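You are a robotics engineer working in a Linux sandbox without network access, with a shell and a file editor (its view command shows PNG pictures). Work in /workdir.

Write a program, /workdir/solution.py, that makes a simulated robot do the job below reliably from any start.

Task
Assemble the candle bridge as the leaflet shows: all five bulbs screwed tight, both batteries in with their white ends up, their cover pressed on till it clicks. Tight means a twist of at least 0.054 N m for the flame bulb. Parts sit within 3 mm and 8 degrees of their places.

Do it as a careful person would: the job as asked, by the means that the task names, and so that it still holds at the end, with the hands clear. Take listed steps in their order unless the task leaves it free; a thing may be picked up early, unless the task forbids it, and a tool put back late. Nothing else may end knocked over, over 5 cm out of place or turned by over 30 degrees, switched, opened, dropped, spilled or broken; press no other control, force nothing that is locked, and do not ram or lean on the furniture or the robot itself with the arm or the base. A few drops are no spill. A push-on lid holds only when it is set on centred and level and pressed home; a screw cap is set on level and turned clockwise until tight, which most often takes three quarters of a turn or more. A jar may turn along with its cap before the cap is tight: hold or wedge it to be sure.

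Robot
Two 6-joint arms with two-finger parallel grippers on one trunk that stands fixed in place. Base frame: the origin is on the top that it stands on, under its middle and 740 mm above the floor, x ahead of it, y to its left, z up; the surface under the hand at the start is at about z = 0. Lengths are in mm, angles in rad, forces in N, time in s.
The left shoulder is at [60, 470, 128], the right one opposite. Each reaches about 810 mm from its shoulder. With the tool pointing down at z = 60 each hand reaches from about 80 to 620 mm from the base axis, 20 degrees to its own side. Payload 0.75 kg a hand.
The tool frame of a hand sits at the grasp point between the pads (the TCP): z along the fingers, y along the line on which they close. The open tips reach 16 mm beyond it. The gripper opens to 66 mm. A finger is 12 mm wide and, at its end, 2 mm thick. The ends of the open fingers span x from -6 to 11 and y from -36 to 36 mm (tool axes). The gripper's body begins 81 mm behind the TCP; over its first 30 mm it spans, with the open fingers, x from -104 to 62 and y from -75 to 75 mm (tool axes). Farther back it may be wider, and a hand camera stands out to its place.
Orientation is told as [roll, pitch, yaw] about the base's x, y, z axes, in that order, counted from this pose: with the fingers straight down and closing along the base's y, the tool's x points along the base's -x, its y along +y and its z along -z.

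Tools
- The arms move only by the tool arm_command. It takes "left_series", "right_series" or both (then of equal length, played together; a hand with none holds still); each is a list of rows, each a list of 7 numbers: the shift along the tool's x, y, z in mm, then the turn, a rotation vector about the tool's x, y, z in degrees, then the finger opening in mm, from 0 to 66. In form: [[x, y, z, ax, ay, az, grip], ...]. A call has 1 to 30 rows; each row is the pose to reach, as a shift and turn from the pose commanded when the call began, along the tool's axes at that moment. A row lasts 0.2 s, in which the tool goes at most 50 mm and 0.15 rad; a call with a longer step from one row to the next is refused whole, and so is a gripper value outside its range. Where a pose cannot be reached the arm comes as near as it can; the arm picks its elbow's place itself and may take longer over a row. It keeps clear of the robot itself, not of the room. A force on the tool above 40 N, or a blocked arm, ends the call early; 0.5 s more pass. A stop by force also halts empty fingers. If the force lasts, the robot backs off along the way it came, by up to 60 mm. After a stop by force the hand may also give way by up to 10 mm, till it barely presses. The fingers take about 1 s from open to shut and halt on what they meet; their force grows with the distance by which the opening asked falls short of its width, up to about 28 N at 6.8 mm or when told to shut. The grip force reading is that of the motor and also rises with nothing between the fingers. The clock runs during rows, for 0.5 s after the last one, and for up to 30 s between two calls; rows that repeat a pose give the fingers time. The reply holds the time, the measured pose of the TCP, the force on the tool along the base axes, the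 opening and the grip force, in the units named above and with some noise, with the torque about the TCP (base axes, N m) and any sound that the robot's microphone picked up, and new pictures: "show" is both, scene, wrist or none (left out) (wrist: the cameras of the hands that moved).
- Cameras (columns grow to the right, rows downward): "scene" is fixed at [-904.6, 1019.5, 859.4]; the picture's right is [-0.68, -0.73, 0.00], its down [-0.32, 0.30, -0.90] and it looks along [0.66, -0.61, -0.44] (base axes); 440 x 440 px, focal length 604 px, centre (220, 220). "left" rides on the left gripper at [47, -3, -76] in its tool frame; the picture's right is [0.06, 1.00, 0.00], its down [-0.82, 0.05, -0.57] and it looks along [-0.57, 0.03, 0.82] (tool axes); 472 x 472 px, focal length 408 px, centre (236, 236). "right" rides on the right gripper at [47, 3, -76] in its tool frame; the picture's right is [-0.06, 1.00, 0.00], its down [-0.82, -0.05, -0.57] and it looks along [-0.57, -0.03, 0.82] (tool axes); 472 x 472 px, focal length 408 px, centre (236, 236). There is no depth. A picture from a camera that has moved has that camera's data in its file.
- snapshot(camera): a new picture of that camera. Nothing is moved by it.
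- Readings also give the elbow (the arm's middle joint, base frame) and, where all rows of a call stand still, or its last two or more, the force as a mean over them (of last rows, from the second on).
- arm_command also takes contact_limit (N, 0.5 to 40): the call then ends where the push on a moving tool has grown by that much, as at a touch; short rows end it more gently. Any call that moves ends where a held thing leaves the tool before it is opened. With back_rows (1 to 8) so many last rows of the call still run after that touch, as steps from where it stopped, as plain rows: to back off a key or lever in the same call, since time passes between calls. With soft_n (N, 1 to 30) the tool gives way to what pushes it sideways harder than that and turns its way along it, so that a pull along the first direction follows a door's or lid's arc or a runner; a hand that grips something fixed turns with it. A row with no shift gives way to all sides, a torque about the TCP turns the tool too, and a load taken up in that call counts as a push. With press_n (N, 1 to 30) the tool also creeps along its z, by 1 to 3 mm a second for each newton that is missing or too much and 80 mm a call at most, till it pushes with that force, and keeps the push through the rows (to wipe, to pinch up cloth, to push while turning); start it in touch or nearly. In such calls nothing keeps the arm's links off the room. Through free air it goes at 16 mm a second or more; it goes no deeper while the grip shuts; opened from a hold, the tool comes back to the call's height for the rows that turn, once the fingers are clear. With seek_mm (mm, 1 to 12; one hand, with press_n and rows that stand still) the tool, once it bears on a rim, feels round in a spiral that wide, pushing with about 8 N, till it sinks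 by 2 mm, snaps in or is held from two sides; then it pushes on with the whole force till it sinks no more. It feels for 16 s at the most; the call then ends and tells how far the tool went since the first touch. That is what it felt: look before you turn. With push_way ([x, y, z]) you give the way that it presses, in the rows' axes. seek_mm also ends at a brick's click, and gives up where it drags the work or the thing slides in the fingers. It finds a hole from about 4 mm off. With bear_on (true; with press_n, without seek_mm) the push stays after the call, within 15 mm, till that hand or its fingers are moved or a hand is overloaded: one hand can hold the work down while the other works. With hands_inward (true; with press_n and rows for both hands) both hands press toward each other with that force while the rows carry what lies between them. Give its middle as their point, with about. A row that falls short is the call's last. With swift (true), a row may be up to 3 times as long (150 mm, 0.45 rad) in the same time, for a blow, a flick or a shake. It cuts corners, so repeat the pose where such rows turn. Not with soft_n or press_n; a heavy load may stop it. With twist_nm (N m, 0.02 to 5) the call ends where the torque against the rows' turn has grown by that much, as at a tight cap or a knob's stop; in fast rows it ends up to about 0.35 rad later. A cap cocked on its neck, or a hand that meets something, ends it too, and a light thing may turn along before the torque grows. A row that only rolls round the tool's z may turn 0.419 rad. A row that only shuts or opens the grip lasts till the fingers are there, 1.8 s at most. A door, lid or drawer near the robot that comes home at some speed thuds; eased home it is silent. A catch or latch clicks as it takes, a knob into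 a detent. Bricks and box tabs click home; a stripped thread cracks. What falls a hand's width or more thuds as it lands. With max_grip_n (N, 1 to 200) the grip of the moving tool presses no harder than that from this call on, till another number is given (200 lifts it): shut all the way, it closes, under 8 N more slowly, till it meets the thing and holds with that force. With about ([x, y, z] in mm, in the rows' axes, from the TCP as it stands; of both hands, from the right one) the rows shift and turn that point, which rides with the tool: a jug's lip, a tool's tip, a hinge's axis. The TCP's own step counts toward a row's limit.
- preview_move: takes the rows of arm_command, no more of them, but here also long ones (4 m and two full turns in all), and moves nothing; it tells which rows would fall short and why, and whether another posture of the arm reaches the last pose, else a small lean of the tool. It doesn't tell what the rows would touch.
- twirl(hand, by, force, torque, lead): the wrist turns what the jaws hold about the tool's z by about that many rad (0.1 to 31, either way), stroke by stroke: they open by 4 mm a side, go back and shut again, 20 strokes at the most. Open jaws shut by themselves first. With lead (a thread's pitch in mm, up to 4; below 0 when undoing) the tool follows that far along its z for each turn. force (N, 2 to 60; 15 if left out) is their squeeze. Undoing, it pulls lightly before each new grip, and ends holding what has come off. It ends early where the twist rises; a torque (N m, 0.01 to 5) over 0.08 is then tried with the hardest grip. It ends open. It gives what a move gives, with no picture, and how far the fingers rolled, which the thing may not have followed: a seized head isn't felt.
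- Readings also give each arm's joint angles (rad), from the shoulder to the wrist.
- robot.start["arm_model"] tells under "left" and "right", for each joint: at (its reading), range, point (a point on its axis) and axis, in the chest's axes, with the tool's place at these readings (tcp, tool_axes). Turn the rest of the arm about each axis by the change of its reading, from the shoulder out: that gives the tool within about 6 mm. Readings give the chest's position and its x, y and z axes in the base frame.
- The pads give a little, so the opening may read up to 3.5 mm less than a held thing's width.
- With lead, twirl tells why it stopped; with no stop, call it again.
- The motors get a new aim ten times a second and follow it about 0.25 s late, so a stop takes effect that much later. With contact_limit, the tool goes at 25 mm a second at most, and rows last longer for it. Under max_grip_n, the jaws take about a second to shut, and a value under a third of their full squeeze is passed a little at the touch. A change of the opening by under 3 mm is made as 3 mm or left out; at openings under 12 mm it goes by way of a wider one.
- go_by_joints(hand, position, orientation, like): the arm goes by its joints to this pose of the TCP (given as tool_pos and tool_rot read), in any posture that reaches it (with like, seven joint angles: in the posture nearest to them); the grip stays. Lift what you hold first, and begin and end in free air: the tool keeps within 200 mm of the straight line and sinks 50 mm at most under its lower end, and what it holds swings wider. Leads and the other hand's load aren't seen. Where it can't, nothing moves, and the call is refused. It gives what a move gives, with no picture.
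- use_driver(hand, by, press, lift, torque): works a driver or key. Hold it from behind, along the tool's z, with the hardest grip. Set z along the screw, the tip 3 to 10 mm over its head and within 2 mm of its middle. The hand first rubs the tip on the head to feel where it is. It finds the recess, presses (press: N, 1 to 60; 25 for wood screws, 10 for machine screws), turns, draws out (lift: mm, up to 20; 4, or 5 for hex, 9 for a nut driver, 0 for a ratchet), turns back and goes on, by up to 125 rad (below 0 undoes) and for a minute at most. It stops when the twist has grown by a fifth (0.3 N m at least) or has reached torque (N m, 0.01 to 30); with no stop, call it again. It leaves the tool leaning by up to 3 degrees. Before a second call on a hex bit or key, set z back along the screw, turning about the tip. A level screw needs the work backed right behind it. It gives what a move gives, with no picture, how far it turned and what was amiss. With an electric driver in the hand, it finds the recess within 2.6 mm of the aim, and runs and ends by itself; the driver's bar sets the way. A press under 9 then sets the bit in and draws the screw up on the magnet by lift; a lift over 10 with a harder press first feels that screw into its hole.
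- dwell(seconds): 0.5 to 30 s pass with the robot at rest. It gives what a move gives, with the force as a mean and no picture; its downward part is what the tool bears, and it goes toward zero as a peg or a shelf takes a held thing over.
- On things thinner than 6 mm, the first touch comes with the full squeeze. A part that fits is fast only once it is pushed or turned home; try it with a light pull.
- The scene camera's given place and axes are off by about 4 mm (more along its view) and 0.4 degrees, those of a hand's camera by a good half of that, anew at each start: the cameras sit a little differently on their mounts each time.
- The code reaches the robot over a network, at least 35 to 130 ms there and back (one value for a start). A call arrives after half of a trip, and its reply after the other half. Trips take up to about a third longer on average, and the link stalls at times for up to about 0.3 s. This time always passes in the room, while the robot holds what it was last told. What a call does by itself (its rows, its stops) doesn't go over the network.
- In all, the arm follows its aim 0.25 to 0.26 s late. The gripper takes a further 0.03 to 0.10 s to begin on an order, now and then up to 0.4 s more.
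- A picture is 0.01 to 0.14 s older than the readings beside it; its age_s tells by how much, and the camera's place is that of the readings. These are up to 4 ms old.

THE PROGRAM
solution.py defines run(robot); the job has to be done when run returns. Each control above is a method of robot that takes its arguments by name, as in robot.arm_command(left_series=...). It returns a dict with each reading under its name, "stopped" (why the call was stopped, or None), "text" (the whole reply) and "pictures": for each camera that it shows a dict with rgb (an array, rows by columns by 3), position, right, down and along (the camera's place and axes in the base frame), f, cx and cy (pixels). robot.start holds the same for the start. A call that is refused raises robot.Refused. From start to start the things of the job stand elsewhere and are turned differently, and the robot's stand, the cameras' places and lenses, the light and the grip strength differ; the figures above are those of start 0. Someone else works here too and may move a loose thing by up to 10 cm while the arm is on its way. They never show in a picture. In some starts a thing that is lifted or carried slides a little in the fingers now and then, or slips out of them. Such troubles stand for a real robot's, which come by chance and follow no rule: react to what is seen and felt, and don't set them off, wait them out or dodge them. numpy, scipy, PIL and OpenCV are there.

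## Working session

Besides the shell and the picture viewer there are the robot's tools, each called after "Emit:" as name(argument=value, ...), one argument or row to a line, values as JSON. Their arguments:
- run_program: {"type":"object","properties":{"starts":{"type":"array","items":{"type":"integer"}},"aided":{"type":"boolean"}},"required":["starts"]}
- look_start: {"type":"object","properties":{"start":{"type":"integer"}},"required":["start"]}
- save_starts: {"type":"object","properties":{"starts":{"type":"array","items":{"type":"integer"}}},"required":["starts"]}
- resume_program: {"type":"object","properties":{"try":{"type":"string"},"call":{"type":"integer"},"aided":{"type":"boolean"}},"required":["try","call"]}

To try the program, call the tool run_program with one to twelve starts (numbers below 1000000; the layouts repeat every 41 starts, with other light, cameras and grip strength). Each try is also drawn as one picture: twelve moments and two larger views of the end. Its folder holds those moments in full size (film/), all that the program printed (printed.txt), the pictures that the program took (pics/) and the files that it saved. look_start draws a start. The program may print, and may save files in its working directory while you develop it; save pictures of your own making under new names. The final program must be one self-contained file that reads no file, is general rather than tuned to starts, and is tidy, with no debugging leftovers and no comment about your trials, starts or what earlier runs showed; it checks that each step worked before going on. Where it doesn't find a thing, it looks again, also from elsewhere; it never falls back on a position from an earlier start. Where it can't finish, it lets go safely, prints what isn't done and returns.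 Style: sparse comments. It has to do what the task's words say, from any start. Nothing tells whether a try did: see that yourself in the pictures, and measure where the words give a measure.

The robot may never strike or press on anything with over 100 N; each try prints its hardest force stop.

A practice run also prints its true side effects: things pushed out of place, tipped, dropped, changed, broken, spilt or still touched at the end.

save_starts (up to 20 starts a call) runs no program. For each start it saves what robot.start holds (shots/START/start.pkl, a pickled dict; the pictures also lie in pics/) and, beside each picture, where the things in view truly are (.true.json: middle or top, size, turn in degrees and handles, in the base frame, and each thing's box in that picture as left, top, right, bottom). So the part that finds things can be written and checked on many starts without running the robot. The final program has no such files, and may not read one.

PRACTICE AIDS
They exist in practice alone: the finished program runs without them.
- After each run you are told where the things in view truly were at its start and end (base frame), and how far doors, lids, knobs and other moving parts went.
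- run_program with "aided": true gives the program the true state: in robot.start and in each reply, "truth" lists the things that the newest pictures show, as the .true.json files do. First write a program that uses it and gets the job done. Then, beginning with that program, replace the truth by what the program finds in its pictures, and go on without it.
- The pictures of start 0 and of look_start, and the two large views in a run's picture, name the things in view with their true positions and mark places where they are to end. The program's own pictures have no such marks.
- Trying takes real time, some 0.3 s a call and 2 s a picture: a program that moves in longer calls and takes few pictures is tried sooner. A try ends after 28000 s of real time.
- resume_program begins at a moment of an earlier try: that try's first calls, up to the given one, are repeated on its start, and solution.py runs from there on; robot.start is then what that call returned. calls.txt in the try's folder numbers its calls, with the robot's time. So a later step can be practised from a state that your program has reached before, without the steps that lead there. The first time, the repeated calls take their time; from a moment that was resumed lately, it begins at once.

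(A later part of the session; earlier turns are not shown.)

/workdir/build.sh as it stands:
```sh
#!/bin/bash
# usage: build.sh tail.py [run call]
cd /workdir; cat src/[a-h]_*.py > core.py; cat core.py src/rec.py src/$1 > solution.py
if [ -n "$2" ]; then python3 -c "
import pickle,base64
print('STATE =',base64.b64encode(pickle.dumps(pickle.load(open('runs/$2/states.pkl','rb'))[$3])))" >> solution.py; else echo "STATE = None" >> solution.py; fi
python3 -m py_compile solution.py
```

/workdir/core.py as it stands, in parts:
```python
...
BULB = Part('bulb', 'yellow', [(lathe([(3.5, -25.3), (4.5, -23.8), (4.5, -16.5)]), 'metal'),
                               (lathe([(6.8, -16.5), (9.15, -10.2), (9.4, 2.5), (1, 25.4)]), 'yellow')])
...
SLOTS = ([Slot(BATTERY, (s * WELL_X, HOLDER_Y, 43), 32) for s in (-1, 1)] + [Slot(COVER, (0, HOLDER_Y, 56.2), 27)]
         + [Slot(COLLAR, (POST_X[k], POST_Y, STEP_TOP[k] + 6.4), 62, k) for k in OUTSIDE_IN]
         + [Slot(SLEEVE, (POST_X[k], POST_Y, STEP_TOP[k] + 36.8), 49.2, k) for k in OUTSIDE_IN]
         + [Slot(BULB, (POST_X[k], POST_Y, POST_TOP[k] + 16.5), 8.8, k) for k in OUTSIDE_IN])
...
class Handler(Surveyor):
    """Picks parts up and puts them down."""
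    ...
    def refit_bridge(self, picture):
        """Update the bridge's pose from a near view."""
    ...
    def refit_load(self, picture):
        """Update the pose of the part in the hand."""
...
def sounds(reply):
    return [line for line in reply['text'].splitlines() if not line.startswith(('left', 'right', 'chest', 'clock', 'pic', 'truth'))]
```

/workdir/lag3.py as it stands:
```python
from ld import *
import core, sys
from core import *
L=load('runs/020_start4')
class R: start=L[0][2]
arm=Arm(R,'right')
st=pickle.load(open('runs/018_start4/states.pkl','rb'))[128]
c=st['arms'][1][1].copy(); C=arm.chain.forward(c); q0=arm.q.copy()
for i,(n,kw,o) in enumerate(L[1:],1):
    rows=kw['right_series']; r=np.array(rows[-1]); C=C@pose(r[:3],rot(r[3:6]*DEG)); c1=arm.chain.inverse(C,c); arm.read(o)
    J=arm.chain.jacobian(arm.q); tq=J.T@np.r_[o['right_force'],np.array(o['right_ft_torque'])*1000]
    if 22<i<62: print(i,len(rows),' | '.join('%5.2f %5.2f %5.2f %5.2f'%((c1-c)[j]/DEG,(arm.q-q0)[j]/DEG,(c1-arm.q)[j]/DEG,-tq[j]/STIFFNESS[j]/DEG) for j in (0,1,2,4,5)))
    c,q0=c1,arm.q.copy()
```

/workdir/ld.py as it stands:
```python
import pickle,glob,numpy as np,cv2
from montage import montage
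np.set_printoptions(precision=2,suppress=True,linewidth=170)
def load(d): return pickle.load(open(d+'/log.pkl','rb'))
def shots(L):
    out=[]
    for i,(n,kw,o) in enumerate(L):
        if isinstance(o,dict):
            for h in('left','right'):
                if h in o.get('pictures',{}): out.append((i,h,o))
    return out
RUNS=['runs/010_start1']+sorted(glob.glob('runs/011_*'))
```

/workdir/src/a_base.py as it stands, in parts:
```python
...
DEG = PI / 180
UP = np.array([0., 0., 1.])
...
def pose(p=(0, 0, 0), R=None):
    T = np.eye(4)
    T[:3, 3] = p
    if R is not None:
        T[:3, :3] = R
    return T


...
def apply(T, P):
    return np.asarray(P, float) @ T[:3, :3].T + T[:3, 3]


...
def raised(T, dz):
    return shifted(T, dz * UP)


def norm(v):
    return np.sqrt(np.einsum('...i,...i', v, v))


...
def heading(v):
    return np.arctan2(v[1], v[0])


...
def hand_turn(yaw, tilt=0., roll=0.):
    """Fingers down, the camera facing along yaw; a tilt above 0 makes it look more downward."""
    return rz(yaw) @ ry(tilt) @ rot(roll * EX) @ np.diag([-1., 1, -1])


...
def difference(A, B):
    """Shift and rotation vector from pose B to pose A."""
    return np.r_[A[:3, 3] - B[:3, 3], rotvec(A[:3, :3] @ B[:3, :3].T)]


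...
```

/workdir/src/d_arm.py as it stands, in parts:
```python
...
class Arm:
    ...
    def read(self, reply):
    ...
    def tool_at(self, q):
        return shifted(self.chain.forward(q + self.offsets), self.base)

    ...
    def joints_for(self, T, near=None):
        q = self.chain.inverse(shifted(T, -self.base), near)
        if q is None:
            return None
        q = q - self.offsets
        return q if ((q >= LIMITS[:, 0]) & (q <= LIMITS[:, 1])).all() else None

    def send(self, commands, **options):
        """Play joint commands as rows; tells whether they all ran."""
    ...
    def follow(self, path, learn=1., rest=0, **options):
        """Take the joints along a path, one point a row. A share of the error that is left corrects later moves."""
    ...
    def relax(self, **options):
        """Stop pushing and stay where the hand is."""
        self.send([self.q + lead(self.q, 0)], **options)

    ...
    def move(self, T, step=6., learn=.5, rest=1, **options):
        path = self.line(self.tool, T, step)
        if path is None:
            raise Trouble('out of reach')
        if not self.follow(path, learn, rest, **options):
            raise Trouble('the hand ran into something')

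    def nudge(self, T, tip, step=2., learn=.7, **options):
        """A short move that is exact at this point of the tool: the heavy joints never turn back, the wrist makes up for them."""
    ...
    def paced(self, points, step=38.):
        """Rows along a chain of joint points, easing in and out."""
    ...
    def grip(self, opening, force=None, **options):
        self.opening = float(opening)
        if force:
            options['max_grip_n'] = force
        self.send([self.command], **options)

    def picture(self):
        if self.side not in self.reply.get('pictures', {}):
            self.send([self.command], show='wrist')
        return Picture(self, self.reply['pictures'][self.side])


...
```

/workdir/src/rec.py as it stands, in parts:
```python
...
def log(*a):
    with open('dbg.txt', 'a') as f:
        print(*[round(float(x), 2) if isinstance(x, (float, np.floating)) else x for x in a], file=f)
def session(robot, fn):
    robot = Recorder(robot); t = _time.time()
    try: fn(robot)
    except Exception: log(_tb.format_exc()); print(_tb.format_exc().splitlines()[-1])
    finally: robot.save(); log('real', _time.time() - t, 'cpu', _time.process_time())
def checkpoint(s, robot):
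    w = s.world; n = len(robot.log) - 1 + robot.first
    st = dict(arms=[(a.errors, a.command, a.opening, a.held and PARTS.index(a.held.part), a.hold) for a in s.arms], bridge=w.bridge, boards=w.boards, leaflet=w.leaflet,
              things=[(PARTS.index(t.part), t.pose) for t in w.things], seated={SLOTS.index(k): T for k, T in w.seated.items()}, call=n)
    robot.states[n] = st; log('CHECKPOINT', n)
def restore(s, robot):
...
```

```bash
cd /workdir; sed -i "s/^    rows=kw/    if 'right_series' not in kw: continue\n    rows=kw/" lag3.py; python3 lag3.py
```

```text
23 6  0.02 -0.02 -0.10  0.02 | -0.01 -0.05 -1.64  0.28 |  1.54  1.48  0.13  0.52 | -1.28 -1.34 -0.03  2.03 | -0.38 -0.27 -0.17 -0.14
24 7  0.05  0.02 -0.07  0.10 |  2.84  2.00 -0.79 -0.50 | -12.47 -12.21 -0.13 -1.04 | 10.33 10.41 -0.10 -5.48 |  0.30  0.39 -0.27  0.03
25 6 -0.04 -0.01 -0.10  0.19 | -4.06 -1.60 -3.26  0.32 |  9.14  8.37  0.64  1.11 | -6.95 -6.53 -0.52  6.07 | -0.35 -0.12 -0.50 -0.17
26 4  0.22 -0.03  0.15  0.34 | -0.12 -0.37 -3.02  0.35 |  1.19  1.63  0.19  1.10 | -1.10 -1.41 -0.22  5.75 | -0.07 -0.33 -0.24 -0.12
27 4  0.08  0.14  0.09  0.74 | -0.10 -0.16 -2.97  0.28 |  0.96  1.01  0.15  1.06 | -0.93 -1.05 -0.10  5.74 |  0.46  0.05  0.17  0.09
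28 2 -0.13  0.04 -0.08  0.10 |  1.16 -0.01 -1.80  0.20 |  0.11  0.30 -0.05  0.43 |  0.09 -0.16  0.16  2.02 |  0.16  0.30  0.04  0.11
29 2  0.04 -0.01 -0.03  0.02 | -1.34 -0.03 -3.11 -0.50 | -0.34 -0.01 -0.38 -0.25 | -0.38 -0.01 -0.22  0.57 | -0.30 -0.01 -0.25  0.15
30 5 -0.01 -0.02 -0.03  0.12 |  1.23 -0.07 -1.81  0.30 |  1.74  1.38 -0.02  0.78 | -1.28 -1.55  0.05  3.69 | -0.02  0.02 -0.29 -0.06
31 7 -0.27 -0.17 -0.12 -0.21 |  3.07  1.90 -0.64 -0.52 | -12.97 -12.45 -0.54 -1.05 | 10.61 10.49  0.17 -5.42 | -0.20 -0.23 -0.26 -0.19
32 6  0.30  0.04  0.13  0.28 | -3.95 -1.66 -2.93  0.29 |  9.11  8.58 -0.01  1.10 | -6.89 -6.87  0.15  6.07 |  0.23  0.00 -0.02 -0.06
33 5 -0.13  0.03 -0.03  0.37 |  1.17 -0.01 -1.75  0.20 |  1.29  0.63  0.66  0.33 | -1.56 -0.78 -0.63  1.18 | -0.07 -0.01 -0.09 -0.09
34 5  0.03 -0.02  0.02 -0.01 |  0.00  0.00 -1.75  0.28 |  1.19  1.09  0.76  0.41 | -1.23 -1.16 -0.70  1.39 |  0.17 -0.03  0.11 -0.03
35 2 -0.02  0.00 -0.01  0.58 |  0.00  0.01 -1.75  0.06 |  0.20  0.02  0.94  0.06 | -0.22 -0.07 -0.85  0.06 |  0.04  0.00  0.15  0.08
36 2  0.00  0.04 -0.05  0.25 |  0.01 -0.01 -1.74  0.37 |  0.18  0.35  0.77  0.62 | -0.16 -0.34 -0.67  2.31 |  0.05  0.01  0.18  0.01
37 5  0.04 -0.02  0.01  0.37 |  0.01 -0.04 -1.68  0.35 |  1.45  1.62  0.61  0.63 | -1.34 -1.57 -0.44  2.47 |  0.09  0.02  0.25  0.01
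38 7 -0.06  0.02 -0.08 -0.32 |  2.70  1.34 -0.32 -0.51 | -12.35 -10.80 -0.94 -1.05 | 10.72  9.83  0.45 -5.36 | -0.11  0.23 -0.09 -0.00
39 6 -0.07 -0.04 -0.10  0.18 | -3.72 -1.16 -2.88  0.30 |  8.29  7.31  0.03  1.10 | -6.37 -5.96  0.04  6.01 | -0.21 -0.15 -0.15 -0.23
40 4  0.09 -0.01 -0.01  0.18 | -0.29 -0.60 -2.57  0.22 |  1.33  1.90 -0.54  1.02 | -0.64 -1.06  0.46  5.76 | -0.05  0.04 -0.25 -0.07
41 3 -0.00  0.01 -0.02  0.57 | -0.21 -0.10 -2.68  0.30 |  1.14  0.42  0.18  0.99 | -1.09 -0.53 -0.09  5.11 | -0.07 -0.02 -0.29 -0.07
42 3  0.00  0.02 -0.04  0.36 | -0.08 -0.02 -2.74  0.26 |  0.49  0.66  0.01  1.03 | -0.41 -0.52  0.02  5.48 | -0.05 -0.28 -0.06 -0.17
43 2 -0.14 -0.00 -0.17  0.06 | -0.07 -0.06 -2.75  0.24 |  0.04  0.11 -0.06  1.05 | -0.06 -0.06  0.03  5.71 |  0.43  0.28  0.10  0.20
44 5 -0.02 -0.05 -0.14 -0.05 | -0.07 -0.03 -2.79  0.23 |  1.55  1.21  0.28  0.99 | -1.50 -1.24 -0.23  5.29 | -0.31 -0.04 -0.17 -0.20
45 7  0.24  0.01  0.08 -0.11 |  4.71  3.00 -1.09 -0.02 | -13.56 -13.65  0.37 -0.27 | 10.53 10.73 -0.43 -2.03 |  0.07  0.04 -0.14 -0.19
46 6 -0.02 -0.01  0.07  0.29 | -4.19 -2.19 -3.09  0.33 |  9.21  9.18  0.40  1.11 | -7.00 -7.10 -0.33  5.98 | -0.01 -0.13 -0.02 -0.12
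47 4 -0.06  0.00  0.00  0.48 | -0.09 -0.24 -2.94  0.30 |  1.12  0.97  0.56  0.98 | -0.95 -0.72 -0.56  5.18 |  0.24  0.03  0.19  0.03
48 5  0.00  0.02 -0.01  0.35 | -0.07 -0.10 -2.91  0.33 |  1.19  0.79  0.95  0.89 | -1.14 -1.00 -0.71  4.39 |  0.04  0.04  0.19 -0.10
49 3  0.02 -0.03  0.03 -0.01 |  1.18  0.01 -1.75  0.31 |  0.44  1.24  0.15  0.68 | -0.28 -0.87 -0.12  2.95 |  0.02 -0.06  0.27 -0.01
50 3 -0.02  0.03 -0.02 -0.45 | -1.54 -0.47 -2.82 -0.26 | -0.23  0.08 -0.16  0.05 | -0.20 -0.31 -0.02  1.63 |  0.04  0.37 -0.06  0.01
51 6  0.03  0.00  0.01  0.63 |  1.15 -0.03 -1.64  0.29 |  2.12  1.99 -0.03  0.70 | -1.40 -1.54  0.12  3.12 | -0.47 -0.35 -0.19 -0.07
52 7  0.01  0.03 -0.01  0.22 |  3.56  2.30 -0.38 -0.52 | -14.09 -13.20 -0.91 -1.06 | 11.26 10.98  0.40 -5.40 |  0.16  0.23 -0.26  0.24
53 6 -0.07 -0.02 -0.07  0.20 | -3.94 -1.59 -2.73  0.32 |  8.91  8.22 -0.22  1.10 | -6.83 -6.45  0.03  5.95 | -0.12 -0.24 -0.15 -0.15
54 5  0.07  0.00 -0.01  0.43 | -0.26 -0.02 -2.97  0.30 |  1.55  1.09  0.25  1.07 | -1.03 -0.80 -0.20  5.74 |  0.42  0.00  0.26  0.09
55 4  0.00  0.01 -0.01  0.07 | -0.22 -0.10 -3.09  0.35 |  1.17  1.00  0.42  1.09 | -0.95 -0.80 -0.35  5.59 |  0.08  0.40 -0.06 -0.12
56 2  0.01 -0.00  0.00  0.25 | -0.21 -0.25 -3.06  0.32 |  0.36  0.46  0.32  1.11 | -0.29 -0.39 -0.25  5.83 | -0.48 -0.41 -0.12 -0.07
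57 2 -0.00  0.01 -0.02  0.15 | -0.18 -0.05 -3.18  0.14 |  0.28  0.04  0.56  0.78 | -0.23 -0.00 -0.48  4.59 |  0.37  0.02  0.22  0.11
58 6  0.01  0.00 -0.01  0.59 | -0.12 -0.28 -3.02  0.33 |  1.75  2.00  0.31  1.12 | -1.63 -2.02 -0.09  5.71 |  0.08  0.32 -0.02  0.20
59 7 -0.11 -0.08 -0.03 -0.51 |  4.62  2.60 -0.99 -0.47 | -13.54 -13.50  0.27 -1.02 | 10.62 10.87 -0.34 -5.44 | -0.54 -0.26 -0.29  0.23
60 6  0.18  0.10  0.05  0.47 | -3.99 -1.57 -3.41  0.21 |  9.03  8.38  0.92  0.91 | -6.92 -6.61 -0.65  5.30 |  0.11  0.04 -0.22 -0.08
61 4 -0.07 -0.00 -0.03  0.13 | -0.31 -0.63 -3.09  0.29 |  1.58  2.23  0.27  1.07 | -0.93 -1.61  0.02  5.74 |  0.09 -0.09 -0.03 -0.09
```

```bash
cd /workdir; cat > src/x_screw.py <<'E'
def run(robot): session(robot, job)
def tr(arm):
    return [(t['centre'],t['yaw'],t['tilt']) for t in arm.reply.get('truth', []) if (t['name'] == 'flame bulb' and t['centre'][2] > 80) or t['name']=='candle bridge']
D6=np.array([1,1,1,57.3,57.3,57.3])
def job(robot):
    s = Handler(robot); w = s.world
    restore(s, robot); slot = SLOTS[13]; arm = s.arms[1]
    tip = apply(arm.hold, (0, 0, -BULB.half))
    def place(z, roll):
        p = apply(w.bridge, slot.pose[:3, 3]) + UP * z
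        q = arm.joints_for(pose(p, hand_turn(heading(p - arm.chain.shoulder))))
        q[5] = roll
        T = arm.tool_at(q)
        return pose(p - T[:3, :3] @ arm.hold[:3, 3], T[:3, :3])
    arm.move(raised(arm.tool, 25)); arm.grip(0, 28)
    arm.follow(arm.paced([arm.joints_for(place(45, -2.6))]), rest=1)
    arm.move(place(22, -2.6), 6, 1, show='wrist')
    p = arm.picture(); s.refit_load(p); s.refit_bridge(p)
    for z in (15, 12, 12, 5, 1):
        log(z, arm.nudge(place(z, -2.6), tip, learn=.7 * (z > 10), show='wrist' if z < 10 else 'none') * D6, tr(arm), arm.force)
    checkpoint(s, robot)
    turned = 0
    for stroke in range(5):
        T = arm.tool
        q0 = arm.q.copy()
        for part in range(4):
            c = arm.command
            ok = arm.send([c + [0, 0, 0, 0, 0, .26 * (k + 1)] for k in range(5)], twist_nm=.07, show='wrist')
            log('turn', arm.q[5] - q0[5] + turned, 'lag', (arm.command[5] - arm.q[5]) / DEG, difference(arm.tool, T)[:3], arm.reply['right_ft_torque'], arm.width, tr(arm), *sounds(arm.reply)[1:])
            if not ok: break
        turned += arm.q[5] - q0[5]
        arm.grip(34)
        w.seated[slot] = raised(slot.pose, 2); arm.held = None
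        c = arm.command.copy(); n = int((c[5] + 2.6) / .4) + 1
        arm.send([np.r_[c[:5], v] for v in np.linspace(c[5], -2.6, n + 1)[1:]], show='wrist')
        s.refit_bridge(arm.picture()); log(tr(arm))
        T = place(2, -2.6)
        log('off', difference(arm.tool, T))
        if norm(difference(arm.tool, T)[:2]) > .8:
            log(arm.nudge(T, tip))
        checkpoint(s, robot)
        arm.grip(0, 10)
E
./build.sh x_screw.py 020_start4 137
```

```text
(no output)
```

Emit:
resume_program(
  try="020_start4",
  call=137,
  aided=true,
)

```text
start 4: the program ran to its end; ended at 437 s after 54 calls; force stops 0; side effects: cb bulb3 is still touched; picture: runs/021_start4/film.png
truly, at the start (base frame, mm): candle bridge middle [334.0, 12.0, 64.0], turned 165.0 degrees; candle sleeve middle [469.0, 336.0, 32.0], turned 21.0 degrees; candle collar middle [268.0, 207.0, 15.0], turned -12.0 degrees; candle sleeve middle [349.0, 466.0, 11.0], turned -2.0 degrees; candle collar middle [217.0, 277.0, 11.0], turned -14.0 degrees; candle sleeve middle [415.0, 417.0, 32.0], turned 44.0 degrees; candle collar middle [527.0, 340.0, 15.0], turned 127.0 degrees; candle sleeve middle [402.0, 369.0, 32.0], turned -124.0 degrees; candle collar middle [354.0, 223.0, 15.0], turned -167.0 degrees; candle sleeve middle [499.0, 277.0, 32.0], turned -63.0 degrees; battery middle [500.0, -371.0, 33.0], turned 151.0 degrees; battery middle [403.0, -201.0, 33.0], turned -114.0 degrees; flame bulb middle [202.0, -253.0, 26.0], turned -26.0 degrees; flame bulb middle [242.0, -221.0, 34.0], turned 58.0 degrees; flame bulb middle [222.0, -372.0, 26.0], turned -157.0 degrees; flame bulb middle [383.0, -376.0, 34.0], turned 77.0 degrees
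truly, at the end (base frame, mm): candle bridge middle [235.0, -24.0, 64.0], turned -166.0 degrees; candle sleeve middle [469.0, 336.0, 32.0], turned 21.0 degrees; candle collar middle [268.0, 207.0, 15.0], turned -12.0 degrees; candle sleeve middle [349.0, 466.0, 11.0], turned -2.0 degrees; candle collar middle [217.0, 277.0, 11.0], turned -14.0 degrees; candle sleeve middle [415.0, 417.0, 32.0], turned 44.0 degrees; candle collar middle [527.0, 340.0, 15.0], turned 127.0 degrees; candle sleeve middle [402.0, 369.0, 32.0], turned -124.0 degrees; candle collar middle [351.0, -26.0, 37.0], turned -71.0 degrees; candle sleeve middle [350.0, -26.0, 67.0], turned -93.0 degrees; flame bulb middle [242.0, -221.0, 34.0], turned 58.0 degrees; flame bulb middle [222.0, -372.0, 26.0], turned -157.0 degrees; flame bulb middle [351.0, -26.0, 109.0], turned 74.0 degrees; flame bulb middle [341.0, -438.0, 34.0], turned 92.0 degrees; battery cover middle [226.0, 11.0, 56.0], turned 15.0 degrees; parts board middle [380.0, 300.0, 12.0], turned -90.0 degrees
```

```bash
cd /workdir; cat runs/021_start4/dbg.txt | cut -c1-420
```

```text
    load 0.78 65 [-0.3  -0.08  0.35  0.08  0.09 -0.03]
    bridge 0.77 427 [-0.16  1.94 -0.04 -0.05  0.21 -0.48]
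15 [ 0.48 -0.08  0.9   0.11 -0.14 -0.02] [([239.0, -22.0, 64.0], -165.0, 0), ([356.0, -23.0, 124.0], -106.0, 0)] [10.8 14.7  5.2]
12 [ 0.17 -0.29  0.72  0.   -0.09  0.  ] [([239.0, -22.0, 64.0], -165.0, 0), ([355.0, -23.0, 121.0], -106.0, 0)] [11.5 13.8  5.2]
12 [-0.17 -0.12 -4.08  0.08  0.01  0.01] [([239.0, -22.0, 64.0], -165.0, 0), ([355.0, -23.0, 116.0], -106.0, 0)] [12.9 18.8  5.3]
5 [ 0.12  0.1   0.43  0.2  -0.02  0.01] [([239.0, -22.0, 64.0], -166.0, 0), ([355.0, -23.0, 113.0], -106.0, 0)] [13.3 19.6  6.5]
1 [ 0.12  0.05  4.34  0.34 -0.18  0.  ] [([239.0, -22.0, 64.0], -166.0, 0), ([355.0, -23.0, 113.0], -106.0, 0)] [14.6 17.9 10.6]
CHECKPOINT 146
turn 1.29 lag 0.79 [-0.38 -1.16 -0.11] [0.26, -0.08, 0.01] 17.4 [([239.0, -22.0, 64.0], -165.0, 0), ([355.0, -23.0, 113.0], 180.0, 0)]
turn 2.59 lag 0.86 [-1.57 -0.23 -0.45] [-0.32, 0.27, 0.07] 17.4 [([240.0, -21.0, 64.0], -165.0, 0), ([355.0, -22.0, 113.0], 105.0, 0)]
turn 3.89 lag 0.86 [-1.67 -0.04 -0.73] [-0.28, 0.3, 0.06] 17.4 [([240.0, -22.0, 64.0], -166.0, 0), ([356.0, -23.0, 112.0], 31.0, 0)]
turn 5.19 lag 0.63 [-0.4  -0.43 -1.24] [-0.06, 0.18, 0.02] 17.4 [([240.0, -23.0, 64.0], -166.0, 0), ([356.0, -24.0, 112.0], -44.0, 0)]
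    bridge 0.73 587 [ 0.79 -1.41  0.06  0.04 -0.08 -0.09]
[([240.0, -23.0, 64.0], -166.0, 0), ([356.0, -24.0, 112.0], -44.0, 0)]
off [-1.6   1.31  2.33  0.01 -0.   -0.01]
[ 0.61 -0.5   0.23 -0.   -0.01  0.  ]
CHECKPOINT 155
turn 6.49 lag 0.26 [-0.12 -1.03 -0.25] [0.22, -0.32, 0.01] 17.9 [([240.0, -23.0, 64.0], -166.0, 0), ([356.0, -25.0, 112.0], -118.0, 0)]
turn 7.78 lag 0.8 [-1.27 -0.8  -0.28] [-0.39, 0.21, 0.02] 17.9 [([240.0, -23.0, 64.0], -166.0, 0), ([356.0, -24.0, 112.0], 168.0, 0)]
turn 9.08 lag 0.69 [-1.39 -1.01 -0.35] [-0.39, 0.19, 0.06] 17.9 [([240.0, -23.0, 64.0], -166.0, 0), ([356.0, -25.0, 111.0], 94.0, 0)]
turn 10.38 lag 0.48 [-0.49 -1.27 -0.07] [-0.11, 0.21, 0.04] 17.9 [([240.0, -24.0, 65.0], -166.0, 0), ([356.0, -26.0, 111.0], 20.0, 0)]
    bridge 0.79 592 [ 0.44 -1.25 -0.38 -0.08  0.03 -0.24]
[([241.0, -24.0, 64.0], -166.0, 0), ([356.0, -26.0, 110.0], 20.0, 0)]
off [-0.83  1.06  0.56 -0.   -0.01 -0.01]
[-0.42  1.07 -0.24  0.   -0.01  0.  ]
CHECKPOINT 165
turn 11.67 lag 0.52 [-0.38 -1.81 -0.24] [-0.05, 0.03, -0.01] 17.9 [([241.0, -24.0, 64.0], -166.0, 0), ([356.0, -27.0, 110.0], -54.0, 0)]
turn 12.97 lag 0.72 [-1.56 -1.53 -0.56] [-0.15, 0.03, 0.01] 17.9 [([241.0, -24.0, 64.0], -166.0, 0), ([356.0, -27.0, 110.0], -128.0, 0)]
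turn 14.27 lag 0.51 [-1.97 -1.12 -0.85] [-0.03, -0.01, 0.03] 17.9 [([241.0, -24.0, 64.0], -167.0, 0), ([357.0, -27.0, 109.0], 157.0, 0)]
turn 15.57 lag 0.77 [-0.77 -1.69 -1.21] [0.02, -0.01, 0.1] 17.9 [([241.0, -25.0, 64.0], -167.0, 0), ([357.0, -29.0, 109.0], 84.0, 0)]
    bridge 0.72 575 [-0.02 -0.43  0.36  0.06  0.02 -0.93]
[([241.0, -25.0, 64.0], -167.0, 0), ([357.0, -29.0, 109.0], 84.0, 0)]
off [-1.12  1.15 -0.17 -0.01 -0.01  0.  ]
[-0.81 -0.66  0.2  -0.01 -0.01  0.  ]
CHECKPOINT 175
turn 16.85 lag 0.92 [ 0.99 -0.84  0.08] [0.32, -0.17, 0.09] 17.9 [([241.0, -25.0, 64.0], -167.0, 0), ([357.0, -29.0, 109.0], 73.0, 0)]
turn 18.15 lag 1.06 [-0.04 -0.69  1.1 ] [-0.17, 0.12, 0.07] 17.9 [([241.0, -25.0, 64.0], -167.0, 0), ([357.0, -30.0, 109.0], 73.0, 0)]
turn 19.45 lag 0.94 [ 0.43 -0.4   1.57] [-0.09, 0.07, 0.07] 17.9 [([241.0, -25.0, 64.0], -167.0, 0), ([357.0, -30.0, 109.0], 73.0, 0)]
turn 20.76 lag 0.69 [ 0.17 -0.48  1.89] [-0.38, 0.22, 0.12] 17.6 [([241.0, -25.0, 64.0], -167.0, 0), ([357.0, -29.0, 109.0], 73.0, 0)]
    bridge 0.76 578 [ 0.15 -0.56 -0.11 -0.03 -0.03 -0.22]
[([241.0, -25.0, 64.0], -167.0, 0), ([357.0, -29.0, 109.0], 73.0, 0)]
off [-0.21  0.26  7.63 -0.   -0.02  0.  ]
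CHECKPOINT 184
turn 22.05 lag 0.24 [ 3.06 -1.58  1.45] [0.27, -0.22, 0.01] 15.4 [([241.0, -23.0, 64.0], -166.0, 0), ([357.0, -25.0, 109.0], 74.0, 0)]
turn 22.61 lag 0.0 [ 1.72 -3.22  2.05] [0.25, -0.32, -0.05] 0.0 [([242.0, -21.0, 64.0], -165.0, 0), ([358.0, -20.0, 109.0], 75.0, 0)]
    bridge 0.80 521 [-6.03  0.16 -0.15 -0.03  0.04  1.58]
[([235.0, -24.0, 64.0], -166.0, 0), ([351.0, -26.0, 109.0], 74.0, 0)]
off [14.99 -9.61  9.71 -0.01 -0.03 -0.04]
[ 0.31  0.73  0.93  0.02 -0.    0.  ]
CHECKPOINT 190
real 81.51 cpu 3.57
```

```bash
cd /workdir; cat > src/x_screw.py <<'E'
def run(robot): session(robot, job)
def tr(arm):
    return [(t['yaw']) for t in arm.reply.get('truth', []) if (t['name'] == 'flame bulb' and t['centre'][2] > 80) or t['name']=='candle bridge']
D6=np.array([1,1,1,57.3,57.3,57.3])
def job(robot):
    s = Handler(robot); w = s.world
    restore(s, robot); slot = SLOTS[13]; arm = s.arms[1]
    q0 = arm.q.copy(); T = arm.tool
    def report(tag):
        t = []
        for k in range(3):
            arm.read(robot.dwell(seconds=.5)); t.append(arm.reply['right_ft_torque'][2])
        log(tag, 'turn', (arm.q[5] - q0[5]) / DEG, 'lag', (arm.command[5] - arm.q[5]) / DEG, difference(arm.tool, T)[:3], t, arm.width)
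    for k in range(2):
        arm.send([arm.command + [0, 0, 0, 0, 0, .05]] * 2); report('free')
    arm.grip(0, 200)
    for k in range(16):
        ok = arm.send([arm.command + [0, 0, 0, 0, 0, .05 if k < 10 else .15]] * 2, show='wrist')
        log(tr(arm), arm.reply['right_ft_torque'][2], arm.reply['right_finger_force'], 'lag', (arm.command[5] - arm.q[5]) / DEG, *sounds(arm.reply)[1:]); report('  ')
E
./build.sh x_screw.py 021_start4 175
```

```text
(no output)
```

Emit:
resume_program(
  try="021_start4",
  call=175,
  aided=true,
)

```text
start 4: the program ran to its end; ended at 482 s after 73 calls; force stops 0; side effects: cb bulb3 is still touched; picture: runs/022_start4/film.png
truly, at the start (base frame, mm): candle bridge middle [334.0, 12.0, 64.0], turned 165.0 degrees; candle sleeve middle [469.0, 336.0, 32.0], turned 21.0 degrees; candle collar middle [268.0, 207.0, 15.0], turned -12.0 degrees; candle sleeve middle [349.0, 466.0, 11.0], turned -2.0 degrees; candle collar middle [217.0, 277.0, 11.0], turned -14.0 degrees; candle sleeve middle [415.0, 417.0, 32.0], turned 44.0 degrees; candle collar middle [527.0, 340.0, 15.0], turned 127.0 degrees; candle sleeve middle [402.0, 369.0, 32.0], turned -124.0 degrees; candle collar middle [354.0, 223.0, 15.0], turned -167.0 degrees; candle sleeve middle [499.0, 277.0, 32.0], turned -63.0 degrees; battery middle [500.0, -371.0, 33.0], turned 151.0 degrees; battery middle [403.0, -201.0, 33.0], turned -114.0 degrees; flame bulb middle [202.0, -253.0, 26.0], turned -26.0 degrees; flame bulb middle [242.0, -221.0, 34.0], turned 58.0 degrees; flame bulb middle [222.0, -372.0, 26.0], turned -157.0 degrees; flame bulb middle [383.0, -376.0, 34.0], turned 77.0 degrees
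truly, at the end (base frame, mm): candle bridge middle [241.0, -25.0, 64.0], turned -167.0 degrees; candle sleeve middle [469.0, 336.0, 32.0], turned 21.0 degrees; candle collar middle [268.0, 207.0, 15.0], turned -12.0 degrees; candle sleeve middle [349.0, 466.0, 11.0], turned -2.0 degrees; candle collar middle [217.0, 277.0, 11.0], turned -14.0 degrees; candle sleeve middle [415.0, 417.0, 32.0], turned 44.0 degrees; candle collar middle [527.0, 340.0, 15.0], turned 127.0 degrees; candle sleeve middle [402.0, 369.0, 32.0], turned -124.0 degrees; candle collar middle [357.0, -30.0, 37.0], turned -72.0 degrees; candle sleeve middle [356.0, -30.0, 67.0], turned -95.0 degrees; flame bulb middle [202.0, -253.0, 26.0], turned -26.0 degrees; flame bulb middle [242.0, -221.0, 34.0], turned 58.0 degrees; flame bulb middle [357.0, -29.0, 109.0], turned 73.0 degrees; flame bulb middle [341.0, -438.0, 34.0], turned 92.0 degrees; battery cover middle [233.0, 10.0, 56.0], turned 13.0 degrees; parts board middle [380.0, 300.0, 12.0], turned -90.0 degrees
```

```bash
cd /workdir; cat runs/022_start4/dbg.txt | cut -c1-420
```

```text
free turn 2.89 lag 0.12 [ 0.25 -0.01  4.33] [0.02, 0.05, 0.02] 33.9
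free turn 5.82 lag 0.06 [ 0.82 -0.64  5.69] [0.05, 0.06, 0.03] 33.9
[-167.0, 82.0] 0.11 27.3 lag 0.51
   turn 8.5 lag 0.24 [ 0.3  -0.81  6.56] [0.07, 0.05, 0.03] 16.8
[-167.0, 81.0] 0.12 26.7 lag 0.74
   turn 10.93 lag 0.68 [ 0.2  -0.83  6.82] [0.1, 0.14, 0.16] 16.8
[-167.0, 78.0] 0.12 27.3 lag 0.59
   turn 13.91 lag 0.56 [ 0.14 -0.79  7.02] [0.17, 0.16, 0.13] 16.8
[-167.0, 75.0] 0.13 27.3 lag 0.57
   turn 16.83 lag 0.51 [ 0.04 -1.08  7.22] [0.14, 0.14, 0.12] 16.8
[-167.0, 72.0] 0.2 27.0 lag 0.94
   turn 19.32 lag 0.88 [-0.02 -1.06  7.49] [0.16, 0.16, 0.18] 16.8
[-167.0, 72.0] 0.24 27.2 lag 1.05
   turn 22.62 lag 0.44 [ 0.22 -1.15  7.67] [0.16, 0.2, 0.08] 17.1
[-167.0, 73.0] 0.21 27.6 lag 0.75
   turn 25.43 lag 0.5 [ 0.37 -0.86  7.48] [0.14, 0.16, 0.19] 16.8
[-167.0, 72.0] 0.19 27.0 lag 0.8
   turn 28.41 lag 0.38 [ 0.66 -0.92  7.12] [0.16, 0.1, 0.1] 17.1
[-167.0, 72.0] 0.16 26.8 lag 0.95
   turn 30.98 lag 0.69 [ 0.35 -0.91  7.64] [0.16, 0.13, 0.13] 17.1
[-167.0, 72.0] 0.25 27.1 lag 1.02
   turn 33.79 lag 0.73 [ 0.55 -0.97  7.34] [0.21, 0.18, 0.19] 17.1
[-167.0, 72.0] 0.22 27.1 lag 0.79
   turn 42.48 lag 0.64 [ 0.63 -1.11  7.32] [0.2, 0.18, 0.18] 17.1
[-167.0, 72.0] 0.24 27.1 lag 1.04
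   turn 50.91 lag 0.8 [ 0.67 -0.83  7.44] [0.23, 0.19, 0.19] 17.1
[-167.0, 72.0] 0.25 26.8 lag 1.09
   turn 59.33 lag 0.98 [ 0.24 -1.11  8.42] [0.19, 0.19, 0.2] 16.8
[-167.0, 73.0] 0.24 27.5 lag 0.99
   turn 68.11 lag 0.8 [ 0.61 -0.82  7.36] [0.2, 0.19, 0.2] 17.1
[-167.0, 73.0] 0.22 27.5 lag 1.11
   turn 76.68 lag 0.82 [ 0.59 -0.79  7.61] [0.21, 0.17, 0.17] 16.8
[-167.0, 72.0] 0.22 27.1 lag 1.12
   turn 85.11 lag 0.98 [ 0.44 -1.14  7.68] [0.2, 0.19, 0.18] 17.1
real 77.72 cpu 1.63
```

```bash
cd /workdir; cat > src/x_screw.py <<'E'
def run(robot): session(robot, job)
def tr(arm):
    return [(t['centre'], t['yaw']) for t in arm.reply.get('truth', []) if (t['name'] == 'flame bulb' and t['centre'][2] > 80) or t['name']=='candle bridge']
D6=np.array([1,1,1,57.3,57.3,57.3])
def job(robot):
    s = Handler(robot); w = s.world
    restore(s, robot); slot = SLOTS[13]; arm = s.arms[1]
    def place(z, roll):
        p = apply(w.bridge, slot.pose[:3, 3]) + UP * z
        q = arm.joints_for(pose(p, hand_turn(heading(p - arm.chain.shoulder))))
        q[5] = roll
        return arm.tool_at(q)
    for stroke, (force, twist) in enumerate(((20, .12), (20, .12), (20, .12), (20, .08), (16, .1), (12, .06), (200, .2), (200, 0))):
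        T = place(6.5, -2.6)
        e = difference(arm.tool, T)
        if norm(e[:2]) > 1 or abs(e[2]) > 2.5: arm.move(T, 2)
        arm.relax(); arm.grip(0, force); q0 = arm.q.copy(); c = arm.command
        ok = arm.send([c + [0, 0, 0, 0, 0, .3 * (k + 1)] for k in range(17 if stroke < 2 else 4)], show='wrist', **(dict(twist_nm=twist) if twist else {}))
        log(force, twist, e[:3], 'turn', arm.q[5] - q0[5], 'lag', (arm.command[5] - arm.q[5]) / DEG, difference(arm.tool, T)[:3], arm.reply['right_ft_torque'], arm.width, tr(arm), *sounds(arm.reply))
        arm.grip(30)
        c = arm.command.copy(); n = int((c[5] + 2.6) / .4) + 1
        arm.send([np.r_[c[:5], v] for v in np.linspace(c[5], -2.6, n + 1)[1:]], show='wrist')
        s.refit_bridge(arm.picture())
E
./build.sh x_screw.py 021_start4 165
```

```text
(no output)
```

Emit:
resume_program(
  try="021_start4",
  call=165,
  aided=true,
)

```text
start 4: the program ran to its end; ended at 471 s after 55 calls; force stops 0; side effects: cb bulb3 is still touched; picture: runs/023_start4/film.png
truly, at the start (base frame, mm): candle bridge middle [334.0, 12.0, 64.0], turned 165.0 degrees; candle sleeve middle [469.0, 336.0, 32.0], turned 21.0 degrees; candle collar middle [268.0, 207.0, 15.0], turned -12.0 degrees; candle sleeve middle [349.0, 466.0, 11.0], turned -2.0 degrees; candle collar middle [217.0, 277.0, 11.0], turned -14.0 degrees; candle sleeve middle [415.0, 417.0, 32.0], turned 44.0 degrees; candle collar middle [527.0, 340.0, 15.0], turned 127.0 degrees; candle sleeve middle [402.0, 369.0, 32.0], turned -124.0 degrees; candle collar middle [354.0, 223.0, 15.0], turned -167.0 degrees; candle sleeve middle [499.0, 277.0, 32.0], turned -63.0 degrees; battery middle [500.0, -371.0, 33.0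], turned 151.0 degrees; battery middle [403.0, -201.0, 33.0], turned -114.0 degrees; flame bulb middle [202.0, -253.0, 26.0], turned -26.0 degrees; flame bulb middle [242.0, -221.0, 34.0], turned 58.0 degrees; flame bulb middle [222.0, -372.0, 26.0], turned -157.0 degrees; flame bulb middle [383.0, -376.0, 34.0], turned 77.0 degrees
truly, at the end (base frame, mm): candle bridge middle [236.0, -23.0, 64.0], turned -166.0 degrees; candle sleeve middle [469.0, 336.0, 32.0], turned 21.0 degrees; candle collar middle [268.0, 207.0, 15.0], turned -12.0 degrees; candle sleeve middle [349.0, 466.0, 11.0], turned -2.0 degrees; candle collar middle [217.0, 277.0, 11.0], turned -14.0 degrees; candle sleeve middle [415.0, 417.0, 32.0], turned 44.0 degrees; candle collar middle [527.0, 340.0, 15.0], turned 127.0 degrees; candle sleeve middle [402.0, 369.0, 32.0], turned -124.0 degrees; candle collar middle [352.0, -25.0, 37.0], turned -71.0 degrees; candle sleeve middle [352.0, -24.0, 67.0], turned -94.0 degrees; flame bulb middle [242.0, -221.0, 34.0], turned 58.0 degrees; flame bulb middle [222.0, -372.0, 26.0], turned -157.0 degrees; flame bulb middle [352.0, -24.0, 109.0], turned 74.0 degrees; flame bulb middle [341.0, -438.0, 34.0], turned 92.0 degrees; battery cover middle [227.0, 12.0, 56.0], turned 15.0 degrees; bridge leaflet middle [630.0, -5.0, 133.0], turned -90.0 degrees
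```

```bash
cd /workdir; cat runs/023_start4/dbg.txt | cut -c1-520
```

```text
20 0.12 [-0.18  1.2   0.2 ] turn 5.08 lag 1.01 [-0.2  -0.01  4.32] [-0.32, 0.22, 0.1] 17.4 [([241.0, -24.0, 64.0], -166.0), ([357.0, -27.0, 109.0], 89.0)]
    bridge 0.73 566 [ 0.6  -0.53  0.15  0.04  0.01 -0.02]
20 0.12 [-0.07  1.04  5.28] turn 5.08 lag 0.96 [-0.15 -1.46  1.69] [-0.27, 0.21, 0.15] 17.6 [([241.0, -24.0, 64.0], -167.0), ([357.0, -28.0, 109.0], 73.0)]
    bridge 0.72 570 [ 0.1   0.74  0.21  0.04 -0.   -0.73]
20 0.12 [0.34 0.59 2.78] turn 1.18 lag 0.96 [-1.18 -0.44  2.44] [0.33, -0.06, 0.1] 17.6 [([242.0, -25.0, 64.0], -167.0), ([357.0, -29.0, 109.0], 73.0)]
    bridge 0.73 573 [ 0.31 -2.1  -0.2  -0.03 -0.    0.17]
20 0.08 [-0.54  1.95  2.98] turn 0.09 lag 0.0 [ 0.12 -0.35  2.63] [-0.17, -0.02, -0.02] 17.4 [([242.0, -25.0, 64.0], -167.0), ([357.0, -30.0, 109.0], 89.0)] stopped in row 2 (right hand): the torque grew by the amount asked; the commanded pose is now the measured one
    bridge 0.73 581 [-0.23  0.86  0.27 -0.    0.02 -0.59]
16 0.1 [ 0.07 -0.15  2.4 ] turn 1.19 lag 1.76 [-0.27 -0.31  5.05] [-0.26, 0.29, 0.14] 17.4 [([242.0, -26.0, 64.0], -167.0), ([358.0, -30.0, 109.0], 72.0)]
    bridge 0.74 564 [ 0.2   0.06 -0.09  0.02 -0.04 -0.09]
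12 0.06 [-0.52  0.5   6.39] turn 0.13 lag 0.0 [0.4  0.45 4.61] [-0.21, 0.23, -0.11] 17.9 [([242.0, -25.0, 64.0], -167.0), ([358.0, -29.0, 109.0], 79.0)] stopped in row 3 (right hand): the torque grew by the amount asked; the commanded pose is now the measured one
    bridge 0.73 570 [ 0.17 -0.14 -0.09 -0.05 -0.03  0.27]
200 0.2 [0.63 0.1  4.6 ] turn 1.19 lag 0.0 [ 7.6  -3.52  8.29] [0.21, -0.31, -0.04] 0.0 [([240.0, -22.0, 64.0], -166.0), ([356.0, -24.0, 109.0], 74.0)] stopped in row 4 (right hand): the held thing left the tool; the commanded pose is now the measured one
    bridge 0.81 559 [-2.97  0.86  0.1  -0.06  0.09  0.54]
200 0 [12.94 -6.15  8.69] turn 1.19 lag 0.0 [ 7.32 -3.5   9.14] [0.25, -0.33, -0.03] 0.0 [([237.0, -21.0, 64.0], -165.0), ([353.0, -22.0, 109.0], 75.0)] stopped in row 4 (right hand): the held thing left the tool; the commanded pose is now the measured one
    bridge 0.81 545 [-2.87  1.57 -0.09  0.01 -0.06  0.6 ]
real 68.0 cpu 5.05
```

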